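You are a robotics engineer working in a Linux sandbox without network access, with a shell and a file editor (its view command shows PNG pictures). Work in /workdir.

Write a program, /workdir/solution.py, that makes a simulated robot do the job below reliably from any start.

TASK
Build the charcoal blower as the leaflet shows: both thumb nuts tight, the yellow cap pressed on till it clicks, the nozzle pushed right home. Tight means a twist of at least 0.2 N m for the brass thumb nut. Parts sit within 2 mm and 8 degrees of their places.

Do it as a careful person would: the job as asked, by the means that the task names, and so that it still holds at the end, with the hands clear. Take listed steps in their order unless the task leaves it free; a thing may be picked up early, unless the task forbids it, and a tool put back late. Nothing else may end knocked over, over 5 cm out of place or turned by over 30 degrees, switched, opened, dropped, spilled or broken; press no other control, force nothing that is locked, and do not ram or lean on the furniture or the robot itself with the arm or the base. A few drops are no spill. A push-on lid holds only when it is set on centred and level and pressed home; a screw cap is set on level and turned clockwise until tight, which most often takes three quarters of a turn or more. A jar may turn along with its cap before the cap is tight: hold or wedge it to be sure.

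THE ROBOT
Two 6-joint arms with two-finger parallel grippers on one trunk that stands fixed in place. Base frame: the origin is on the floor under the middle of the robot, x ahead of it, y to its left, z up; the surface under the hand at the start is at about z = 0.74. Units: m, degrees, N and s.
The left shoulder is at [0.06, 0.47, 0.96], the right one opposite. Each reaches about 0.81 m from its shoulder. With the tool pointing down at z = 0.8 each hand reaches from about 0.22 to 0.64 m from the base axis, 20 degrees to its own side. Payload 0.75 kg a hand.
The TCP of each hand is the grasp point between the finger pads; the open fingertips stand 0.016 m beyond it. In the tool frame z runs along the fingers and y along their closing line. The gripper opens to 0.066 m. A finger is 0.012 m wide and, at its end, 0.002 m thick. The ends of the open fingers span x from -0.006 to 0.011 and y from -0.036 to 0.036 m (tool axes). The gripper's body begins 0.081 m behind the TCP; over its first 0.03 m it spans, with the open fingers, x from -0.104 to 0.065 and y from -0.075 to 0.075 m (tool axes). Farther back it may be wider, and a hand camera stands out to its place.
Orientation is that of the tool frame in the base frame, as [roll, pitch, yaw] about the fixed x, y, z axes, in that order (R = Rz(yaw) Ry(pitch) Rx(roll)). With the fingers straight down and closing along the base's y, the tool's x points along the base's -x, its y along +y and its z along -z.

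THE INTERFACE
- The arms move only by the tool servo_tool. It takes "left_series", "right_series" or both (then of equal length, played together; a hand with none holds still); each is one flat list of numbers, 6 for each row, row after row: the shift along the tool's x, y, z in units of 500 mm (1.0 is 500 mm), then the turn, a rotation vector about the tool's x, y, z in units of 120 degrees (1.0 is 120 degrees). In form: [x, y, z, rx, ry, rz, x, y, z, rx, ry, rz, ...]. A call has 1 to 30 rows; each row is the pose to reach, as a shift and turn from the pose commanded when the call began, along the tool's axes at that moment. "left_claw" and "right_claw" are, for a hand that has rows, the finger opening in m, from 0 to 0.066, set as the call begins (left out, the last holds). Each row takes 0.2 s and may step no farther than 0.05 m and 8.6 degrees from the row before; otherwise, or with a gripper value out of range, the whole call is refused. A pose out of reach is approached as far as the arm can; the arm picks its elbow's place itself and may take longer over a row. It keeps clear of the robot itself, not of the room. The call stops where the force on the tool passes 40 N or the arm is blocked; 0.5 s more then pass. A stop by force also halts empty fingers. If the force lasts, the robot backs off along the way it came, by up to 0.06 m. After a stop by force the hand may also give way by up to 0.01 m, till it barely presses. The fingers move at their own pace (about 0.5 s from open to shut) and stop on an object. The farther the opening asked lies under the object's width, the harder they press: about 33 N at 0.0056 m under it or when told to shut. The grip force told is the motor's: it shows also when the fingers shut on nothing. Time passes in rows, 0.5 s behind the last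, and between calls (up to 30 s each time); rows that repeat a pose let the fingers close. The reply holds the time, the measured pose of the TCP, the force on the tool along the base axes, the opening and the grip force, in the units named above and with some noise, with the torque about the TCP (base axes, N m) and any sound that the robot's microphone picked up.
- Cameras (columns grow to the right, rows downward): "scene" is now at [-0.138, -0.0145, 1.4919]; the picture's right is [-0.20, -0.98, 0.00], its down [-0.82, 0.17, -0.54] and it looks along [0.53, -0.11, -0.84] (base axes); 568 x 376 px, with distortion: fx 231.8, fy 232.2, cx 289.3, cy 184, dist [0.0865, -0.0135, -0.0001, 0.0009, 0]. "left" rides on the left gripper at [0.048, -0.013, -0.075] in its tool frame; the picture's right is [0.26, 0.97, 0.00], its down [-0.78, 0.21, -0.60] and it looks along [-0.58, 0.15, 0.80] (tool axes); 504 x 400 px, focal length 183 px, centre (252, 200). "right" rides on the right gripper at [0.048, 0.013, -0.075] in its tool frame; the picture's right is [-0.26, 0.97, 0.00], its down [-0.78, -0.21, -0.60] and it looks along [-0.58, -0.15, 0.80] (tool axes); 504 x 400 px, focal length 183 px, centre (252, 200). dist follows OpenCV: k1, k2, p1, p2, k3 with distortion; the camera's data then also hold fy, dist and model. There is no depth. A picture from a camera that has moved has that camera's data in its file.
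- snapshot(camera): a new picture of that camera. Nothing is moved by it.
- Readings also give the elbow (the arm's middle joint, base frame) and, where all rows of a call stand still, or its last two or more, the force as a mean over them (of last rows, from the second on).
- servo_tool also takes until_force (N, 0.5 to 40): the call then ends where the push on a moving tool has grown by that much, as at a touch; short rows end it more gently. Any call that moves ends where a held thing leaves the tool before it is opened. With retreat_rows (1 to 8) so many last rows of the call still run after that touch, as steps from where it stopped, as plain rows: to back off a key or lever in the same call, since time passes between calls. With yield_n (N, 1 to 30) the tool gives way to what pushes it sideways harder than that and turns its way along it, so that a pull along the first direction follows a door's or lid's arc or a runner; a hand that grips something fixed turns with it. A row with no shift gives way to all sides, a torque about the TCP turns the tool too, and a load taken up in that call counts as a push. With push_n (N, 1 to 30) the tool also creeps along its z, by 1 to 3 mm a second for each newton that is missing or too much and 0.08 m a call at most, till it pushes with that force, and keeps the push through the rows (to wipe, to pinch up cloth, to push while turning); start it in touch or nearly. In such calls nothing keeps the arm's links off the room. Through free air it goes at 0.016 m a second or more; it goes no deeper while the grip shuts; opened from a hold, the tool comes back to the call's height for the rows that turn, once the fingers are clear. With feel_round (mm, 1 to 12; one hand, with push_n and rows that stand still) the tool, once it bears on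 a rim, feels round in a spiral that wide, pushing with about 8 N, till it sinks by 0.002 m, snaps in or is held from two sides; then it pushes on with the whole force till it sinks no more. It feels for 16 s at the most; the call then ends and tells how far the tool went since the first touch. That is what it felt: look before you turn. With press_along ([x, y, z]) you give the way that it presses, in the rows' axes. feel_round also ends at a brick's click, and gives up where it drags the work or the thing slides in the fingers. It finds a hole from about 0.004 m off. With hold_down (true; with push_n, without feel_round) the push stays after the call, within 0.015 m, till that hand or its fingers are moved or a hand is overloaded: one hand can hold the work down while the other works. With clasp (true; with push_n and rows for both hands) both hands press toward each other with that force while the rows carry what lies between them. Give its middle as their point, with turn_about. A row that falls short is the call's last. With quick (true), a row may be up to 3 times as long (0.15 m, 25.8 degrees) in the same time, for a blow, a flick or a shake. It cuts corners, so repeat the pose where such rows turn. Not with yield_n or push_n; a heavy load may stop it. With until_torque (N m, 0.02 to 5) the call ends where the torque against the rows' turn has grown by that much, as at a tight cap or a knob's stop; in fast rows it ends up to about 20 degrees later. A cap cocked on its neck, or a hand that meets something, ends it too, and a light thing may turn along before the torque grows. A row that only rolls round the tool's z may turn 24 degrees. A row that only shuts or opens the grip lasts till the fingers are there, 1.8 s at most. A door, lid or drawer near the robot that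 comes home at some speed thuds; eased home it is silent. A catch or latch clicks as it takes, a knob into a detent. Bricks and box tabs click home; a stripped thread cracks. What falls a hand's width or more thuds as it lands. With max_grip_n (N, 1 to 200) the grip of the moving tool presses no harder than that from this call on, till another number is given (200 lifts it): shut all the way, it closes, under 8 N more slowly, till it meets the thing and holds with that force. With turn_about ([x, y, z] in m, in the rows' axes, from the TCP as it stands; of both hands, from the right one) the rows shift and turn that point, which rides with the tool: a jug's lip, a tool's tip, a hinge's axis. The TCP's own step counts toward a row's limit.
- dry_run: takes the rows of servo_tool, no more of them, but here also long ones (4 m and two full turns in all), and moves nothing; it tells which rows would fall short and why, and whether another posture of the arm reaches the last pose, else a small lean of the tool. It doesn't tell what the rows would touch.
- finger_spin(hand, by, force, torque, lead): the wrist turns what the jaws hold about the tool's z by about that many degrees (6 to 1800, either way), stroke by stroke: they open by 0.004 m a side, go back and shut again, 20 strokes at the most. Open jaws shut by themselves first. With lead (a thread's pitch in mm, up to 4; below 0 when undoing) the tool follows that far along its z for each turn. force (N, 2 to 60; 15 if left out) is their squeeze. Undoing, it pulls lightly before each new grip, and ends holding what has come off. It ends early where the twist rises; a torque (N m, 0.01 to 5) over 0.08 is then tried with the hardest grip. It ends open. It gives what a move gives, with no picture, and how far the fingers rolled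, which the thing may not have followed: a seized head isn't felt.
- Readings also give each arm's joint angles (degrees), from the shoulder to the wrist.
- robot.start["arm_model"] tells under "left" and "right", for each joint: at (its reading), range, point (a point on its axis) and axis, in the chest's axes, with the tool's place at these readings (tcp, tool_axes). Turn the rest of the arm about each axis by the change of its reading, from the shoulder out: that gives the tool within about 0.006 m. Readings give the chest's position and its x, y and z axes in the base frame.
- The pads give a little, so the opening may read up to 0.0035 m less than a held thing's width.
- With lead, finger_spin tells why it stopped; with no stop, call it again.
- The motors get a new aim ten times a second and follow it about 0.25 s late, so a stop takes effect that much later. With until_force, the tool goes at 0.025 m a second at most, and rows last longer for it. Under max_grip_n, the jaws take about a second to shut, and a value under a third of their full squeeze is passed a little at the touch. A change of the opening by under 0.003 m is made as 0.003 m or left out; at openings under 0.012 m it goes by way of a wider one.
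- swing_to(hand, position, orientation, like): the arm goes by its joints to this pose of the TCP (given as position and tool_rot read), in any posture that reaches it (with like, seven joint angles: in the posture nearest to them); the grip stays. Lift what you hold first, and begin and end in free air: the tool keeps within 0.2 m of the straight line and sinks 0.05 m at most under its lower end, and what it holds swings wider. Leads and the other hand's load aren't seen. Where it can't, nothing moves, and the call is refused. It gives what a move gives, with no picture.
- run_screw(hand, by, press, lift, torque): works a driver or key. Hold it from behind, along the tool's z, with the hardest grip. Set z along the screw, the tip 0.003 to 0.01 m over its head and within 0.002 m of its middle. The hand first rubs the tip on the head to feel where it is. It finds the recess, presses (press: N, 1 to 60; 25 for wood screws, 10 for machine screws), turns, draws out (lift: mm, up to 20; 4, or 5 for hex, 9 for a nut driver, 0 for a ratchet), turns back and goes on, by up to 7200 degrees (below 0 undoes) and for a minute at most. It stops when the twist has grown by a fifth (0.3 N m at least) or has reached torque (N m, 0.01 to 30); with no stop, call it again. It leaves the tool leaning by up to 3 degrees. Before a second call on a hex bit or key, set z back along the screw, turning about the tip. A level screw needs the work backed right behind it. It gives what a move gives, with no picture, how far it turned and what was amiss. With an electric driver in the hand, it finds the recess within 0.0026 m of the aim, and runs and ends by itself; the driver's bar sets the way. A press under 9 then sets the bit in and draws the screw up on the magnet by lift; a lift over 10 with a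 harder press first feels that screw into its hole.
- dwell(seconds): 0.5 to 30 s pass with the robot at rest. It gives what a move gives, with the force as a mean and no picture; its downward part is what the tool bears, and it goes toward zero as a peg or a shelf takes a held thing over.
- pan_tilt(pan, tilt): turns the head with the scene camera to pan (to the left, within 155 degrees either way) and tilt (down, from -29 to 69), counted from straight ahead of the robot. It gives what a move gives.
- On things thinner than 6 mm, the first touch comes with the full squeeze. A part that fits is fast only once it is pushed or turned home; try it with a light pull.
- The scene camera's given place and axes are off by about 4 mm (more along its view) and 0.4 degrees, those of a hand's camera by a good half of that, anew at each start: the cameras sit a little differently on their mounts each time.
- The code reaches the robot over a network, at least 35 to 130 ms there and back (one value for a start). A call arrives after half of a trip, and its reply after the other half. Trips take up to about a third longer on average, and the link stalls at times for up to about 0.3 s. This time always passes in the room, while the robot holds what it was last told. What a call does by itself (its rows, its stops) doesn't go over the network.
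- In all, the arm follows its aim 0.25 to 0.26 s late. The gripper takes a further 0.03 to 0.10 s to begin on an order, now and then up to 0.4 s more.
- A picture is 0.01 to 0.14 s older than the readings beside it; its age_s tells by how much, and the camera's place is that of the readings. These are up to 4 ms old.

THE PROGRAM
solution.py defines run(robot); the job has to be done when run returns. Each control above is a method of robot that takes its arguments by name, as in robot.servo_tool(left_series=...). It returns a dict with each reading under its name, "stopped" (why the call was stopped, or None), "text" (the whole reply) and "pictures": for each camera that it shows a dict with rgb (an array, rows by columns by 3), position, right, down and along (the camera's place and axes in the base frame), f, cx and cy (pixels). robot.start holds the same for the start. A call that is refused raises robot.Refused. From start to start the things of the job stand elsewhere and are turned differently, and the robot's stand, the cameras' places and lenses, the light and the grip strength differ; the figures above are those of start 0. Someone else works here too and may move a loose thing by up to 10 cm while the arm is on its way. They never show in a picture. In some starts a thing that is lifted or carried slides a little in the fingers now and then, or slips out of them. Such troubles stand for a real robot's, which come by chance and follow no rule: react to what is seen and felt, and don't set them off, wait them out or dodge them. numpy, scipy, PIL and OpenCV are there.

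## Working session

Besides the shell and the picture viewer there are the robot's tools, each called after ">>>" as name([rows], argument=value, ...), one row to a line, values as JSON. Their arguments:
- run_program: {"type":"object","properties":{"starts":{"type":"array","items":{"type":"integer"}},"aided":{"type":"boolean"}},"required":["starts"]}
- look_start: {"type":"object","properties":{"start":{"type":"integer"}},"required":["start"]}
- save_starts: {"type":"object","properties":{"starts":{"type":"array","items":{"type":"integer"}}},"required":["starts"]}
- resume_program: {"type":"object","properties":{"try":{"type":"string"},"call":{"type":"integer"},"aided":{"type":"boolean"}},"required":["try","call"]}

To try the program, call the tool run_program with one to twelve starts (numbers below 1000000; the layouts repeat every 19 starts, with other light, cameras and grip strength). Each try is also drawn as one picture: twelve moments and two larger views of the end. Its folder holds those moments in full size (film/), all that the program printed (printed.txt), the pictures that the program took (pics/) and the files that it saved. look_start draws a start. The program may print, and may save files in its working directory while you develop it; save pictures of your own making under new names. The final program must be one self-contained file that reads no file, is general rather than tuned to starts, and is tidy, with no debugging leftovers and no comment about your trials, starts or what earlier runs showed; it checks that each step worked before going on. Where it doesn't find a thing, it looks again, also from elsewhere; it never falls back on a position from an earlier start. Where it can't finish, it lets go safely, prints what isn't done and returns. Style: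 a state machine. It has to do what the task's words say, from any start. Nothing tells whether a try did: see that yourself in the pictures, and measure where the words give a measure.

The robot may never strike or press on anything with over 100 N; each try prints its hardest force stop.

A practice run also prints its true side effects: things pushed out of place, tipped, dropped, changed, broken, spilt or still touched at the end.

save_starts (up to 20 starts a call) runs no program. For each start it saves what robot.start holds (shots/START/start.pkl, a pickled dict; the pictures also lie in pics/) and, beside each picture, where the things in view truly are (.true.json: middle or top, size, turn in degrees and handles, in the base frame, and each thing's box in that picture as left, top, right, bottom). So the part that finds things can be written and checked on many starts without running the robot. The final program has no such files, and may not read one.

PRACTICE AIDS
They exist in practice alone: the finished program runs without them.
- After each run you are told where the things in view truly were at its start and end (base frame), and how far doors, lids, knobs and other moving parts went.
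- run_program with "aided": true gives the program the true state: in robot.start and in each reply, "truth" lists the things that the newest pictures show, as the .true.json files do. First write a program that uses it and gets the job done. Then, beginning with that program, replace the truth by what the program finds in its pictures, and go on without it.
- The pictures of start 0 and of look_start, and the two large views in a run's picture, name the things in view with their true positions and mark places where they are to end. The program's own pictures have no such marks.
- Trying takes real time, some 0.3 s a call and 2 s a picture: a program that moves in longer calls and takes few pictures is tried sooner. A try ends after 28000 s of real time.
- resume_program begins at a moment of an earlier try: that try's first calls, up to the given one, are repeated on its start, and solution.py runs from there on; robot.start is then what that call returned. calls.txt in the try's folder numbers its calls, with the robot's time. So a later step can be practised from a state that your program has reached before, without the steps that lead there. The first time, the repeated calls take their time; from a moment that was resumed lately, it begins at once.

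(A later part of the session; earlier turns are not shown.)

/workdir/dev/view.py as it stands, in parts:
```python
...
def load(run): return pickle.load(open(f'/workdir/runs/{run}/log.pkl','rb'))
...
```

```bash
cd /workdir && cat src/50_sight.py dev/lib.py dev/replay.py dev/view.py
```

```text
# ---------------------------------------------------------------- seeing the parts

TABLE = 0.74
TABLE_EDGES = ((0.225, 0.80), (-0.56, 0.62))


class Part(Node):
    def __init__(self, name, make_shape, tints, period):
        super().__init__()
        self.name, self.shape, self.period = name, make_shape(), period
        self.tints = [list(TINTS).index(t) for t in tints]
        corners = self.shape.corners
        self.middle = (corners.min(0) + corners.max(0)) / 2
        self.radius = float(np.linalg.norm(corners[:, :2] - self.middle[:2], axis=1).max())
        self.known, self.match = False, None

    @property
    def centre(self):
        return apply(self.world, self.middle)

    def area(self, place, focal):
        """How many pixels the part would cover at this pose if nothing hid it."""
        seen = apply(place, self.shape.corners)
        flat = seen[:, :2] / np.maximum(seen[:, 2:], 1e-3)
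        low, size = flat.min(0), np.ptp(flat, axis=0)
        rays = np.c_[low + size * (np.mgrid[0:20, 0:20].reshape(2, -1).T + 0.5) / 20, np.ones(400)]
        return 1 + (~unhidden(rays * seen[:, 2].max(), [(self.shape, place, 0.0)])).mean() * size.prod() * focal ** 2


class Sight:
    """Keeps track of the parts, and of the arms' errors, by the hands' pictures."""

    def __init__(self, belief, arms):
        self.belief, self.arms = belief, arms
        self.parts = {entry[0]: belief.reset(Part(*entry), spread(1, 1)) for entry in KIT}
        self.wood, self.looks = {}, {arm: 0 for arm in arms}

    def look(self, arm, picture, wanted=()):
        """Take in a picture: follow the known parts that it shows and seek those that are lost."""
        view = View(picture)
        view.camera, view.explained = arm.camera, np.zeros(view.rgb.shape[:2], bool)
        view.hands = [(fingers_shape(a.gap), a.tool) for a in self.arms]
        if self.looks[arm] < 3 and arm.gap > OPEN - 0.5 * MM:
            self.find_fingers(view, arm)
        self.looks[arm] += 1
        self.read_colours(view, arm)
        for part in self.parts.values():
            part.match = self.follow(view, part) if part.known else None
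        self.discover(view)
        return view

    def screens(self, view, part=None):
        into = inverse(view.camera.world)
        screens = [(shape, into @ node.world, 1.2 * MM) for shape, node in view.hands]
        if part is None:
            return screens
        here = part.centre - view.camera.world[:3, 3]
        for other in self.parts.values():
            there = other.centre - view.camera.world[:3, 3]
            apart = norm(np.cross(here, there)) / norm(here)
            if other.known and other is not part and apart < 1.5 * (part.radius + other.radius) + 20 * MM:
                screens.append((other.shape, into @ other.world, 0.3 * MM))
        return screens

    def find_fingers(self, view, arm):
        """The fingers' edges tell how the camera sits on its mount."""
        expected = inverse(arm.camera.local)
        doubt = self.belief.doubt(arm.tool, arm.camera) + np.diag(spread(0.4, 0.1) ** 2)
        size = np.sqrt(np.diag(doubt)[:3])
        guesses = [expected @ pose(size * (x, y, z)) for x in (-1, 1) for y in (-1, 1) for z in (-1, 1)]
        shape = fingers_shape(arm.gap)
        best = max((Match(view, shape, [], guess, expected, doubt, (8, 5, 3, 2, 1.5)) for guess in guesses),
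                   key=lambda match: match.support)
        if best.support > 0.5:
            self.belief.update(arm.tool, arm.camera, best.step, doubt, best.doubt)

    def read_colours(self, view, arm):
        """Mark where the table may show, and give each pixel the tint that is nearest to it."""
        pixels = np.mgrid[0:view.size[1]:4, 0:view.size[0]:4][::-1].reshape(2, -1).T
        spots = self.on_table(view, pixels)
        free = unhidden(view.rays(pixels), [(s, p, 2.5 * MM) for s, p, _ in self.screens(view)])
        for axis, (low, high) in enumerate(TABLE_EDGES):
            free &= (spots[:, axis] > low) & (spots[:, axis] < high)
        coarse = free.reshape(-1, math.ceil(view.size[0] / 4)).astype(np.uint8)
        view.table = cv2.resize(coarse, tuple(view.size), interpolation=cv2.INTER_NEAREST) > 0
        colours = view.colours[view.table][:, :2]
        woody = colours[(np.abs(colours - self.wood.get(arm, (0.16, -0.32))) < (0.13, 0.18)).all(1)]
        if len(woody) > 8000 or arm not in self.wood:
            self.wood[arm] = np.median(woody, 0) if len(woody) else np.array([0.16, -0.32])
        own = (view.colours[..., :2] - self.wood[arm]).astype(np.float32)
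        view.tints = np.argmin([(own[..., 0] - a) ** 2 + 0.4 * (own[..., 1] - b) ** 2 for a, b in TINTS.values()], 0)

    @staticmethod
    def on_table(view, pixels, height=0.0):
        camera = view.camera.world
        rays = view.rays(pixels) @ camera[:3, :3].T
        return camera[:3, 3] + rays * (TABLE + height - camera[2, 3]) / np.minimum(rays[..., 2:], -1e-6)

    def fit(self, view, part):
        """The part's best match within what is doubted of its pose, or None if too little of it shows."""
        expected = inverse(view.camera.world) @ part.world
        middle = apply(expected, part.middle)
        if middle[2] < 0.03 or norm(middle) > 0.6:
            return None
        scale, screens = view.focal / middle[2], self.screens(view, part)
        size = part.radius * scale
        if Outline(view, part.shape, expected, screens).extent < max(25.0, 2.5 * size):
            return None
        depth = expected[:3, :3].T @ middle * 0.25 / size
        doubt = self.belief.doubt(part, view.camera)
        doubt += np.diag(np.r_[np.ones(3) * 0.2 / scale, np.array([0.4, 0.4, 0.15]) / size] ** 2)
        doubt[:3, :3] += np.outer(depth, depth)
        aside = (expected[:2, :3] - np.outer(middle[:2] / middle[2], expected[2, :3])) * scale
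        reach = min(40, round(2.5 * math.sqrt(np.linalg.eigvalsh(aside @ doubt[:3, :3] @ aside.T)[1])))
        swing = min(part.period / 2, 2.5 * math.degrees(math.sqrt(doubt[5, 5])))
        guesses = [expected] + first_guesses(view, part, screens, expected, swing, reach)[:3]
        reaches = (4, 3, 2, 1.5) if size > 25 else (2.5, 2, 1.5)
        best = max((Match(view, part.shape, screens, guess, expected, doubt, reaches) for guess in guesses),
                   key=lambda match: match.support - 0.003 * match.surprise ** 2)
        best.mask = silhouette(view, part.shape, best.place, screens)
        core = cv2.erode(best.mask, np.ones((3, 3))) > 0
        best.colour = np.isin(view.tints[core], part.tints).sum() / (core.sum() + 1)
        best.share = best.mask.sum() / part.area(best.place, view.focal)
        return best

    def accept(self, view, part, match):
        self.belief.update(part, view.camera, match.step, match.prior, match.doubt)
        view.explained |= cv2.dilate(match.mask, np.ones((7, 7))) > 0
        return match

    def follow(self, view, part):
        """Correct a known part's pose; a lying one that should show well, and doesn't, is lost."""
        match = self.fit(view, part)
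        if match and match.colour > 0.6 and match.support > 0.25 and match.surprise < 6:
            return self.accept(view, part, match)
        if match and part.parent is None and match.share > 0.7:
            part.known = False
        return None

    def discover(self, view):
        """Give each patch of colour that no part explains to the lost part that fits it best."""
        for tint in {part.tints[0] for part in self.parts.values() if not part.known}:
            patches = ((view.tints == tint) & view.table & ~view.explained).astype(np.uint8)
            patches = cv2.morphologyEx(patches, cv2.MORPH_OPEN, np.ones((3, 3)))
            count, labels, stats, centres = cv2.connectedComponentsWithStats(patches)
            for k in sorted(range(1, count), key=lambda k: -stats[k, cv2.CC_STAT_AREA]):
                lost = [p for p in self.parts.values() if not p.known and p.tints[0] == tint]
                last = {part: part.local for part in lost}
                trials = [(self.try_patch(view, part, labels == k, centres[k]), part) for part in lost]
                trials = [(match, part) for match, part in trials if match]
                if trials:
                    match, found = max(trials, key=lambda trial: trial[0].merit)
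                    found.known, found.match = True, self.accept(view, found, match)
                    del last[found]
                for part, local in last.items():
                    part.local = local

    def try_patch(self, view, part, patch, centre):
        """Lay the part on the patch; the match if it explains the patch well."""
        into = inverse(view.camera.world)
        spot = self.on_table(view, centre, part.middle[2] / 2)
        guess = into @ level(*(spot - part.middle)[:2], TABLE)
        scale = view.focal / apply(guess, part.middle)[2]
        if not 0.2 < patch.sum() / part.area(guess, view.focal) < 2.0 or part.radius * scale < 4.5:
            return None
        reach = round(3 + 0.35 * part.radius * scale)
        guesses = first_guesses(view, part, self.screens(view), guess, part.period / 2, reach, patch) or [guess]
        found = view.camera.world @ guesses[0]
        part.local = level(*self.on_table(view, view.project(guesses[0][:3, 3]))[:2], TABLE, yaw_of(found))
        self.belief.reset(part, spread(np.array([15, 15, 0.2]), np.array([0.2, 0.2, 4.0])))
        match = self.fit(view, part)
        if not match or match.share < 0.75:
            return None
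        around = [cv2.dilate(match.mask, np.ones((n, n))) > 0 for n in (5, 9)]
        covered = (patch & around[0]).sum() / patch.sum()
        apart = (view.tints[around[1] & ~around[0]] == 0).mean()
        match.merit = match.colour * covered * (0.5 + match.support)
        match.facts = covered, apart
        if match.colour < 0.75 or covered < 0.9 or apart < 0.5 or match.support < 0.3:
            return None
        return match


def first_guesses(view, part, screens, expected, swing, reach, patch=None):
    """Poses turned by up to swing degrees and shifted by up to reach pixels, the likeliest first."""
    scale = view.focal / apply(expected, part.middle)[2]
    step = 3.0 if part.period < 360 else 5.0
    turns = np.arange(-(swing // step), swing // step + 1) * step
    if len(turns) == 1 and reach < 2:
        return []
    blur = float(np.clip(round(part.radius * scale / 40), 1, 3))
    scored = []
    for degrees in turns:
        guess = expected @ pose(part.middle, turn("z", degrees)) @ pose(-part.middle)
        score, shift = Outline(view, part.shape, guess, screens).best_shift(blur, reach)
        scored.append((score, shifted(guess, np.append(shift / scale, 0))))
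    scores = [score for score, _ in scored]
    peaks = [entry for k, entry in enumerate(scored) if entry[0] >= max(scores[max(k - 1, 0):k + 2])]
    return [guess for _, guess in sorted(peaks, key=lambda entry: -entry[0])]
import sys,glob,pickle; sys.path.insert(0,'/workdir/dev')
from view import *
for f in sorted(glob.glob('/workdir/src/*.py')): exec(compile(open(f).read(),f,'exec'))
np.set_printoptions(linewidth=200,suppress=True)
TR={'blue blower case':('case',90,(6,-25)),'blower side plate':('plate',90,(-6,-7.5)),'fan wheel':('fan',0,(0,0)),'red crank gear':('red',0,(0,0)),'cream double gear':('cream',0,(0,0)),'blower crank':('crank',0,(24.5,0)),'blower nozzle':('nozzle',0,(44,0)),'brass thumb nut':('nut',0,(0,0)),'yellow crank cap':('cap',0,(0,0)),'bronze bush':('bush',0,(0,0))}
def things(t): return t['things'] if isinstance(t,dict) else t
def truepose(t):
    k,dy,off=TR[t['name']]; return k,level(t['centre'][0],t['centre'][1],t['foot_top_z'][0],t['yaw']+dy)@pose((-off[0]*MM,-off[1]*MM,0))
def camT(p):
    R=np.array([p['right'],p['down'],p['along']]).T; u,_,v=np.linalg.svd(R); return pose(p['position'],u@v)
def overlay(view,outs,c=None,r=None,z=3,label=''):
    px=np.vstack([o.pixels for o in outs]+[np.zeros((0,2))])
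    if c is None: c=(px.min(0)+px.max(0))/2
    if r is None: r=(px.max(0)-px.min(0)).max()/2+8; z=z/r
    im=np.ascontiguousarray(crop(view.rgb,c,r,z,label))
    for o in outs:
        for p,w,f in zip(o.pixels,o.contrast,o.offset):
            q=((p-c+r)*z*16).round().astype(int)
            cv2.circle(im,tuple(map(int,q)),12,(0,255,0) if w>6 and abs(f)<0.7 else (255,0,255),-1,cv2.LINE_AA,4)
    return im
def plot(series,w=380,h=230,label=''):
    im=np.full((h,w,3),255,np.uint8); allv=np.concatenate([np.array(s) for s in series]); lo,hi=allv.min(0),allv.max(0)
    for s,c in zip(series,[(0,0,220),(220,0,0),(0,150,0),(0,0,0),(200,0,200)]):
        p=((np.array(s)-lo)/(hi-lo+1e-9)*[w-10,-(h-30)]+[5,h-5]).astype(np.int32); cv2.polylines(im,[p],False,c,1,cv2.LINE_AA)
    cv2.putText(im,f'{label} x{lo[0]:.1f}..{hi[0]:.1f} y{lo[1]:.2f}..{hi[1]:.2f}',(3,14),0,0.45,(0,0,0)); return im
from lib import *
import time
class Fake: pass
def reply(h,T,gap): return {h+'_position':T[:3,3],h+'_tool_rot':Rotation.from_matrix(T[:3,:3]).as_euler('xyz',degrees=True),h+'_finger_gap':gap,h+'_ft_force':[0,0,0]}
def truthmap(L):
    seen={}
    for l in L:
        for t in things(l['truth']):
            if t['name'] in TR: seen[(t['name'],tuple(t['centre']))]=truepose(t)
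    return list(seen.values())
def report(S,TM):
    o=[]
    for p in S.parts.values():
        if not p.known: o.append(p.name[:5]+':?'); continue
        k=p.name.replace('other ','').split()[0]; T=min([T for kk,T in TM if kk==k],key=lambda T:norm(T[:3,3]-p.world[:3,3]))
        d=(p.world[:3,3]-T[:3,3])*1000; o.append(f"{p.name[:5]}:{d[0]:.0f},{d[1]:.0f}"+(f",{wrap(yaw_of(p.world)-yaw_of(T),p.period):.0f}" if p.period else ''))
    return ' '.join(o)
if __name__=='__main__':
  for run in sys.argv[1:]:
    L=load(run); TM=truthmap(L); rb=Fake(); rb.start=pickle.load(open(f"/workdir/shots/{int(run.split('start')[1])}/start.pkl",'rb'))
    B=Belief(); A={h:Arm(rb,h,B) for h in('left','right')}; S=Sight(B,list(A.values())); t0=time.time()
    for h in A: S.look(A[h],rb.start['pictures'][h]); print(h,round(time.time()-t0,1),report(S,TM))
    for h in A: A[h].take(reply(h,pose(SHOULDERS[h]+(0.25,0,0.04),pointing_down(0)),0.066))
    for i,l in enumerate(L):
        a=A[l['hand']]; a.take(reply(a.side,l['reading'],l['gap'])); t0=time.time(); was={p:p.known for p in S.parts.values()}; S.look(a,l['pic'])
        ch=[('+' if p.known else '-')+p.name for p in was if was[p]!=p.known]
        if ch or i in(21,43): print(i,a.side[0],round(time.time()-t0,1),ch,report(S,TM))
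        if i==21: a.take(reply(a.side,pose(SHOULDERS[a.side]+(0.25,0,0.04),pointing_down(0)),0.066))
    for a in A.values(): print((a.linkage.errors*np.r_[np.ones(6),np.ones(3)*1000]).round(1))
import pickle,cv2,numpy as np,sys
def load(run): return pickle.load(open(f'/workdir/runs/{run}/log.pkl','rb'))
def sheet(ims,cols,name='a'):
    h=max(i.shape[0] for i in ims); w=max(i.shape[1] for i in ims)
    rows=-(-len(ims)//cols); S=np.zeros((rows*h,cols*w,3),np.uint8)
    for k,i in enumerate(ims): S[k//cols*h:k//cols*h+i.shape[0],k%cols*w:k%cols*w+i.shape[1]]=i
    cv2.imwrite(f'/workdir/viz/{name}.png',S[:,:,::-1])
def crop(rgb,c,r,z,label='',gamma=0.75):
    M=np.array([[z,0,(r-c[0])*z],[0,z,(r-c[1])*z]],float)
    o=cv2.warpAffine(rgb,M,(int(2*r*z),int(2*r*z)),flags=cv2.INTER_CUBIC)
    o=(255*(o/255.)**gamma).astype(np.uint8)
    cv2.putText(o,label,(3,14),0,0.5,(255,255,255),1)
    return o
```

```bash
cd /workdir && grep -n "class Arm" -A 175 dev/old/solution_motion.py; cat dev/layouts.py; ls runs
```

```text
552:class Arm:
553-    """One arm, steered by its motors' readings. It learns how far each joint trails its command."""
554-
555-    def __init__(self, robot, side):
556-        self.robot, self.side = robot, side
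557-        self.sag = np.array([0.0, 1.1, 0.35, 0.0, 0.15, 0.0])
558-        self.slack = np.array([0.27, 0.6, 0.3, 0.08, 0.05, 0.15])
559-        self.take(robot.start)
560-        self.command = self.reading
561-
562-    def take(self, reply):
563-        self.reply = reply
564-        angles = reply[self.side + "_tool_rot"]
565-        self.reading = pose(reply[self.side + "_position"], Rotation.from_euler("xyz", angles, degrees=True).as_matrix())
566-        self.q = joints_at(self.side, self.reading)
567-        self.gap = reply[self.side + "_finger_gap"]
568-        self.force = np.array(reply[self.side + "_ft_force"])
569-
570-    def swing(self, target):
571-        angles = Rotation.from_matrix(target[:3, :3]).as_euler("xyz", degrees=True)
572-        self.take(self.robot.swing_to(hand=self.side, position=target[:3, 3].tolist(), orientation=angles.tolist()))
573-        self.command = target
574-
575-    def play(self, poses, claw=None, **options):
576-        """Command these poses, one for each row."""
577-        if claw is not None:
578-            options[self.side + "_claw"] = float(np.clip(claw, 0, OPEN))
579-        for first in range(0, len(poses), 30):
580-            part = poses[first:first + 30]
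581-            rows = np.array([twist_between(self.command, p) for p in part]) / np.repeat([0.5, math.radians(120)], 3)
582-            self.take(self.robot.servo_tool(**{self.side + "_series": rows.ravel().tolist()}, **options))
583-            self.command = part[-1]
584-
585-    def aim(self, q, way):
586-        """The command that brings the joints to q when they come this way (signs)."""
587-        return pose_at(self.side, q - self.sag + self.slack * way)
588-
589-    def learn(self, way):
590-        surprise = np.clip(joints_at(self.side, self.command) - self.q - (self.slack * way - self.sag), -1, 1)
591-        self.sag -= 0.55 * surprise * np.abs(way)
592-        self.slack = np.clip(self.slack + 0.15 * surprise * way, 0.02, 1.0)
593-
594-    def rows_to(self, command, step=0.04):
595-        """Rows from the present command to this one, in a straight line of the joints."""
596-        first, last = joints_at(self.side, self.command), joints_at(self.side, command)
597-        for count in range(1, 400):
598-            poses = [pose_at(self.side, first + (last - first) * k / count) for k in range(1, count)] + [command]
599-            steps = np.array([twist_between(a, b) for a, b in zip([self.command] + poses, poses)])
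600-            if np.linalg.norm(steps[:, :3], axis=1).max() < step and np.linalg.norm(steps[:, 3:], axis=1).max() < 0.14:
601-                return poses
602-
603-    def go(self, target, **options):
604-        goal = joints_at(self.side, target)
605-        way = np.clip((goal - self.q) / 0.3, -1, 1)
606-        rows = self.rows_to(self.aim(goal, way))
607-        self.play(rows + rows[-1:], **options)
608-        self.learn(way)
609-
610-    def settle(self, target, within=0.4 * MM, tries=12):
611-        """Bring the tool to the target, the last of the way with the joints that stick least."""
612-        readiness = np.array([0.3, 0.25, 0.12, 1.0, 1.0, 1.0])
613-        scale = 1 / spread(0.2, 0.6)
614-        for count in range(tries):
615-            miss = twist_between(self.reading, target)
616-            if norm(miss[:3]) < within and norm(miss[3:]) < math.radians(0.8):
617-                break
618-            rates = joint_rates(self.side, self.q) * scale[:, None]
619-            ease = readiness * max(1.0, norm(miss[:3]) / MM, math.degrees(norm(miss[3:]))) ** 2
620-            step = np.linalg.solve(rates.T @ rates + np.diag(ease ** -2 / 4), rates.T @ (miss * scale))
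621-            way = np.clip(step / 0.06, -1, 1)
622-            self.play([self.aim(self.q + step, way)] * 2)
623-            self.learn(way)
624-        return count
625-
626-import pickle
627-def run(robot):
628-    A={h:Arm(robot,h) for h in('left','right')}
629-    home={h:pose(SHOULDERS[h]+(0.25,0,0.04),pointing_down(0)) for h in A}
630-    for h in A: A[h].swing(home[h])
631-    rng=np.random.default_rng(1); data=[]
632-    h='right'; a=A[h]; p=np.array([0.34,-0.01,0.85]); T=pose(p,pointing_down(heading(p-SHOULDERS[h])))
633-    for mode,rows in(('edge',1),('mid',1),('mid',3),('edge',3)):
634-        a.go(shifted(T,(0,0,0.03))); a.go(T)
635-        c=joints_at(h,a.command if mode=='edge' else a.aim(a.q,np.zeros(6))); d=np.zeros(6)
636-        for i in range(40):
637-            d[3:5]=np.clip(d[3:5]+rng.normal(0,0.2,2),-0.7,0.7)
638-            a.play([pose_at(h,c+d)]*rows); data.append((mode+str(rows),c+d,a.q,a.reading,a.reply['right_joint angles'],a.force))
639-    pickle.dump(data,open('log.pkl','wb'))
from lib import *
import json
LAY=[]
for s in range(19):
    T={}; other={}
    for c in('scene','left','right'):
        for t in json.load(open(f'/workdir/shots/{s}/pics/000_{c}.true.json'))['things']:
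            if t['name'] in TR: T[(t['name'],tuple(t['centre']))]=truepose(t)
            else: other[t['name']]=t
    LAY.append((list(T.values()),other))
if __name__=='__main__':
    G={'plate':(*TALL_AXLE,0),'nozzle':(35,0,0)}
    for s,(P,o) in enumerate(LAY):
        cy=[T for k,T in P if k=='case'][0][1,3]; far=[]; mid=[]
        for k,T in P:
            p=apply(T,np.array(G.get(k,(0,0,0)))*MM); d=min(norm(p[:2]-x[:2]) for x in SHOULDERS.values())
            if d>0.56 and k!='case': far.append(f'{k}({p[0]:.2f},{p[1]:.2f}){d:.2f}')
            if k!='case' and p[0]<0.6 and abs(p[1]-(-0.04+(cy+0.02)*np.clip((p[0]-0.32)/0.26,0,1)))<0.13: mid.append(k)
        print(s,len(P),round(cy,2),*far,'|',*mid)
    for s in(0,2,9,5):
        print({k:(t['centre'],t['size'],t['yaw'],t['tilt']) for k,t in LAY[s][1].items() if 'leaf' in k or 'manual' in k or 'body' in k}, list(LAY[s][1]))
002_start1
003_start0
004_start4
005_start4
006_start4
007_start4
008_start0
008_start2
008_start6
009_start2
010_start2
011_start0
011_start2
011_start6
011_start9
012_start2
```

View /workdir/start0/pics/000_scene.png

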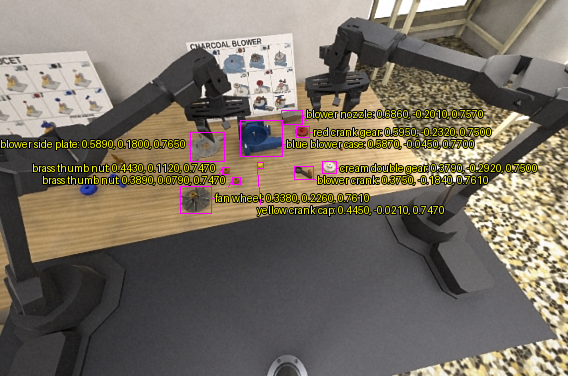

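View /workdir/start0/pics/000_left.png

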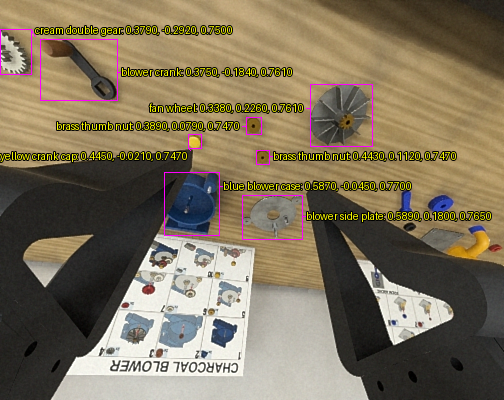

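```bash
cd /workdir && df -h . | tail -1; python3 - <<'E'
import json
d=json.load(open('shots/13/pics/000_scene.true.json'))
print(d.keys())
for t in d['things'][:4]: print(t)
E
ls runs/012_start2; head -c 600 runs/012_start2/calls.txt; python3 dev/layouts.py | head -19
```

```text
/dev/vda        252G  2.1G   80G   3% /
dict_keys(['time_s', 'things'])
{'name': 'bronze bush', 'centre': [0.461, -0.238, 0.745], 'size': [0.016, 0.016, 0.01], 'yaw': -63.0, 'tilt': 0, 'foot_top_z': [0.74, 0.75]}
{'name': 'fan wheel', 'centre': [0.39, 0.351, 0.761], 'size': [0.1, 0.1, 0.042], 'yaw': -63.0, 'tilt': 0, 'foot_top_z': [0.74, 0.782], 'box': [186, 148, 213, 170]}
{'name': 'blower side plate', 'centre': [0.58, 0.332, 0.765], 'size': [0.135, 0.132, 0.05], 'yaw': 83.0, 'tilt': 0, 'foot_top_z': [0.74, 0.79], 'box': [192, 116, 225, 137]}
{'name': 'cream double gear', 'centre': [0.463, 0.098, 0.75], 'size': [0.051, 0.051, 0.021], 'yaw': 178.0, 'tilt': 0, 'foot_top_z': [0.74, 0.761], 'box': [255, 138, 267, 148]}
calls.txt
film
film.png
log.pkl
pics
printed.txt
solution.py
1 1.9 s swing_to
2 3.7 s swing_to
3 7.7 s servo_tool
4 8.7 s servo_tool
5 9.5 s servo_tool
6 10.3 s servo_tool
7 11.1 s servo_tool
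8 11.9 s servo_tool
9 12.7 s servo_tool
10 13.5 s servo_tool
11 14.3 s servo_tool
12 15.1 s servo_tool
13 15.9 s servo_tool
14 16.7 s servo_tool
15 17.6 s servo_tool
16 18.5 s servo_tool
17 19.3 s servo_tool
18 20.1 s servo_tool
19 20.9 s servo_tool
20 21.7 s servo_tool
21 22.7 s servo_tool
22 23.5 s servo_tool
23 24.3 s servo_tool
24 25.1 s servo_tool
25 25.9 s servo_tool
26 26.7 s servo_tool
27 27.5 s servo_tool
28 28.3 s servo_tool
29 29.2 s servo_tool
30 30.0 s0 11 -0.02 plate(0.63,0.20)0.63 red(0.59,-0.23)0.59 nozzle(0.68,-0.19)0.68 cap(0.45,-0.02)0.59 | crank nut cap
1 11 0.08 plate(0.61,0.33)0.57 red(0.66,-0.19)0.66 crank(0.49,-0.08)0.58 nozzle(0.62,-0.31)0.59 | cream crank nut
2 11 -0.02 plate(0.74,0.25)0.72 crank(0.59,-0.23)0.58 nut(0.47,-0.09)0.56 | red nut nut
3 11 -0.12 fan(0.46,0.02)0.60 plate(0.70,0.24)0.68 red(0.76,-0.43)0.71 nozzle(0.63,-0.44)0.57 | fan nut nut
4 11 -0.02 bush(0.46,-0.00)0.62 crank(0.63,-0.24)0.62 nut(0.52,0.12)0.57 cap(0.46,-0.06)0.58 | bush nut cap
5 11 0.08 bush(0.57,-0.09)0.63 red(0.64,-0.10)0.69 cap(0.43,-0.01)0.58 | cream crank nut cap
6 11 -0.02 bush(0.61,-0.20)0.61 plate(0.65,0.28)0.62 cream(0.55,-0.19)0.56 nozzle(0.61,-0.33)0.57 | crank nut nut cap
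7 11 0.03 plate(0.72,0.36)0.67 red(0.64,-0.35)0.59 nut(0.53,0.16)0.57 | bush cream cap
8 11 0.13 bush(0.69,-0.23)0.67 plate(0.61,0.35)0.56 cream(0.48,-0.07)0.58 nozzle(0.59,-0.13)0.63 | cream crank nut cap
9 11 0.13 crank(0.57,-0.07)0.65 | bush red cap
10 11 -0.02 crank(0.44,-0.04)0.57 nozzle(0.58,-0.24)0.57 nut(0.45,0.06)0.57 | cream crank nut cap
11 11 0.08 bush(0.45,0.01)0.60 cream(0.56,-0.09)0.63 nozzle(0.62,-0.25)0.60 nut(0.48,0.07)0.57 | bush nut cap
12 11 0.03 plate(0.64,0.36)0.59 crank(0.59,-0.15)0.62 nozzle(0.64,-0.35)0.59 nut(0.46,-0.05)0.58 | bush cream nut
13 11 0.08 nozzle(0.60,-0.12)0.64 | cream cap
14 11 -0.02 crank(0.74,-0.28)0.71 nozzle(0.66,-0.30)0.62 nut(0.41,0.01)0.58 | red nut nut cap
15 11 -0.02 plate(0.64,0.29)0.61 nozzle(0.63,-0.22)0.62 nut(0.53,0.10)0.59 cap(0.45,-0.03)0.59 | red nut cap
16 11 0.08 plate(0.68,0.25)0.66 red(0.43,-0.01)0.59 | bush red crank nut cap
17 11 -0.02 plate(0.59,0.28)0.57 crank(0.61,-0.24)0.60 nut(0.59,0.16)0.62 | cream nut cap
18 11 -0.02 plate(0.67,0.24)0.65 crank(0.41,-0.02)0.57 nut(0.46,-0.08)0.56 | crank nut cap
```

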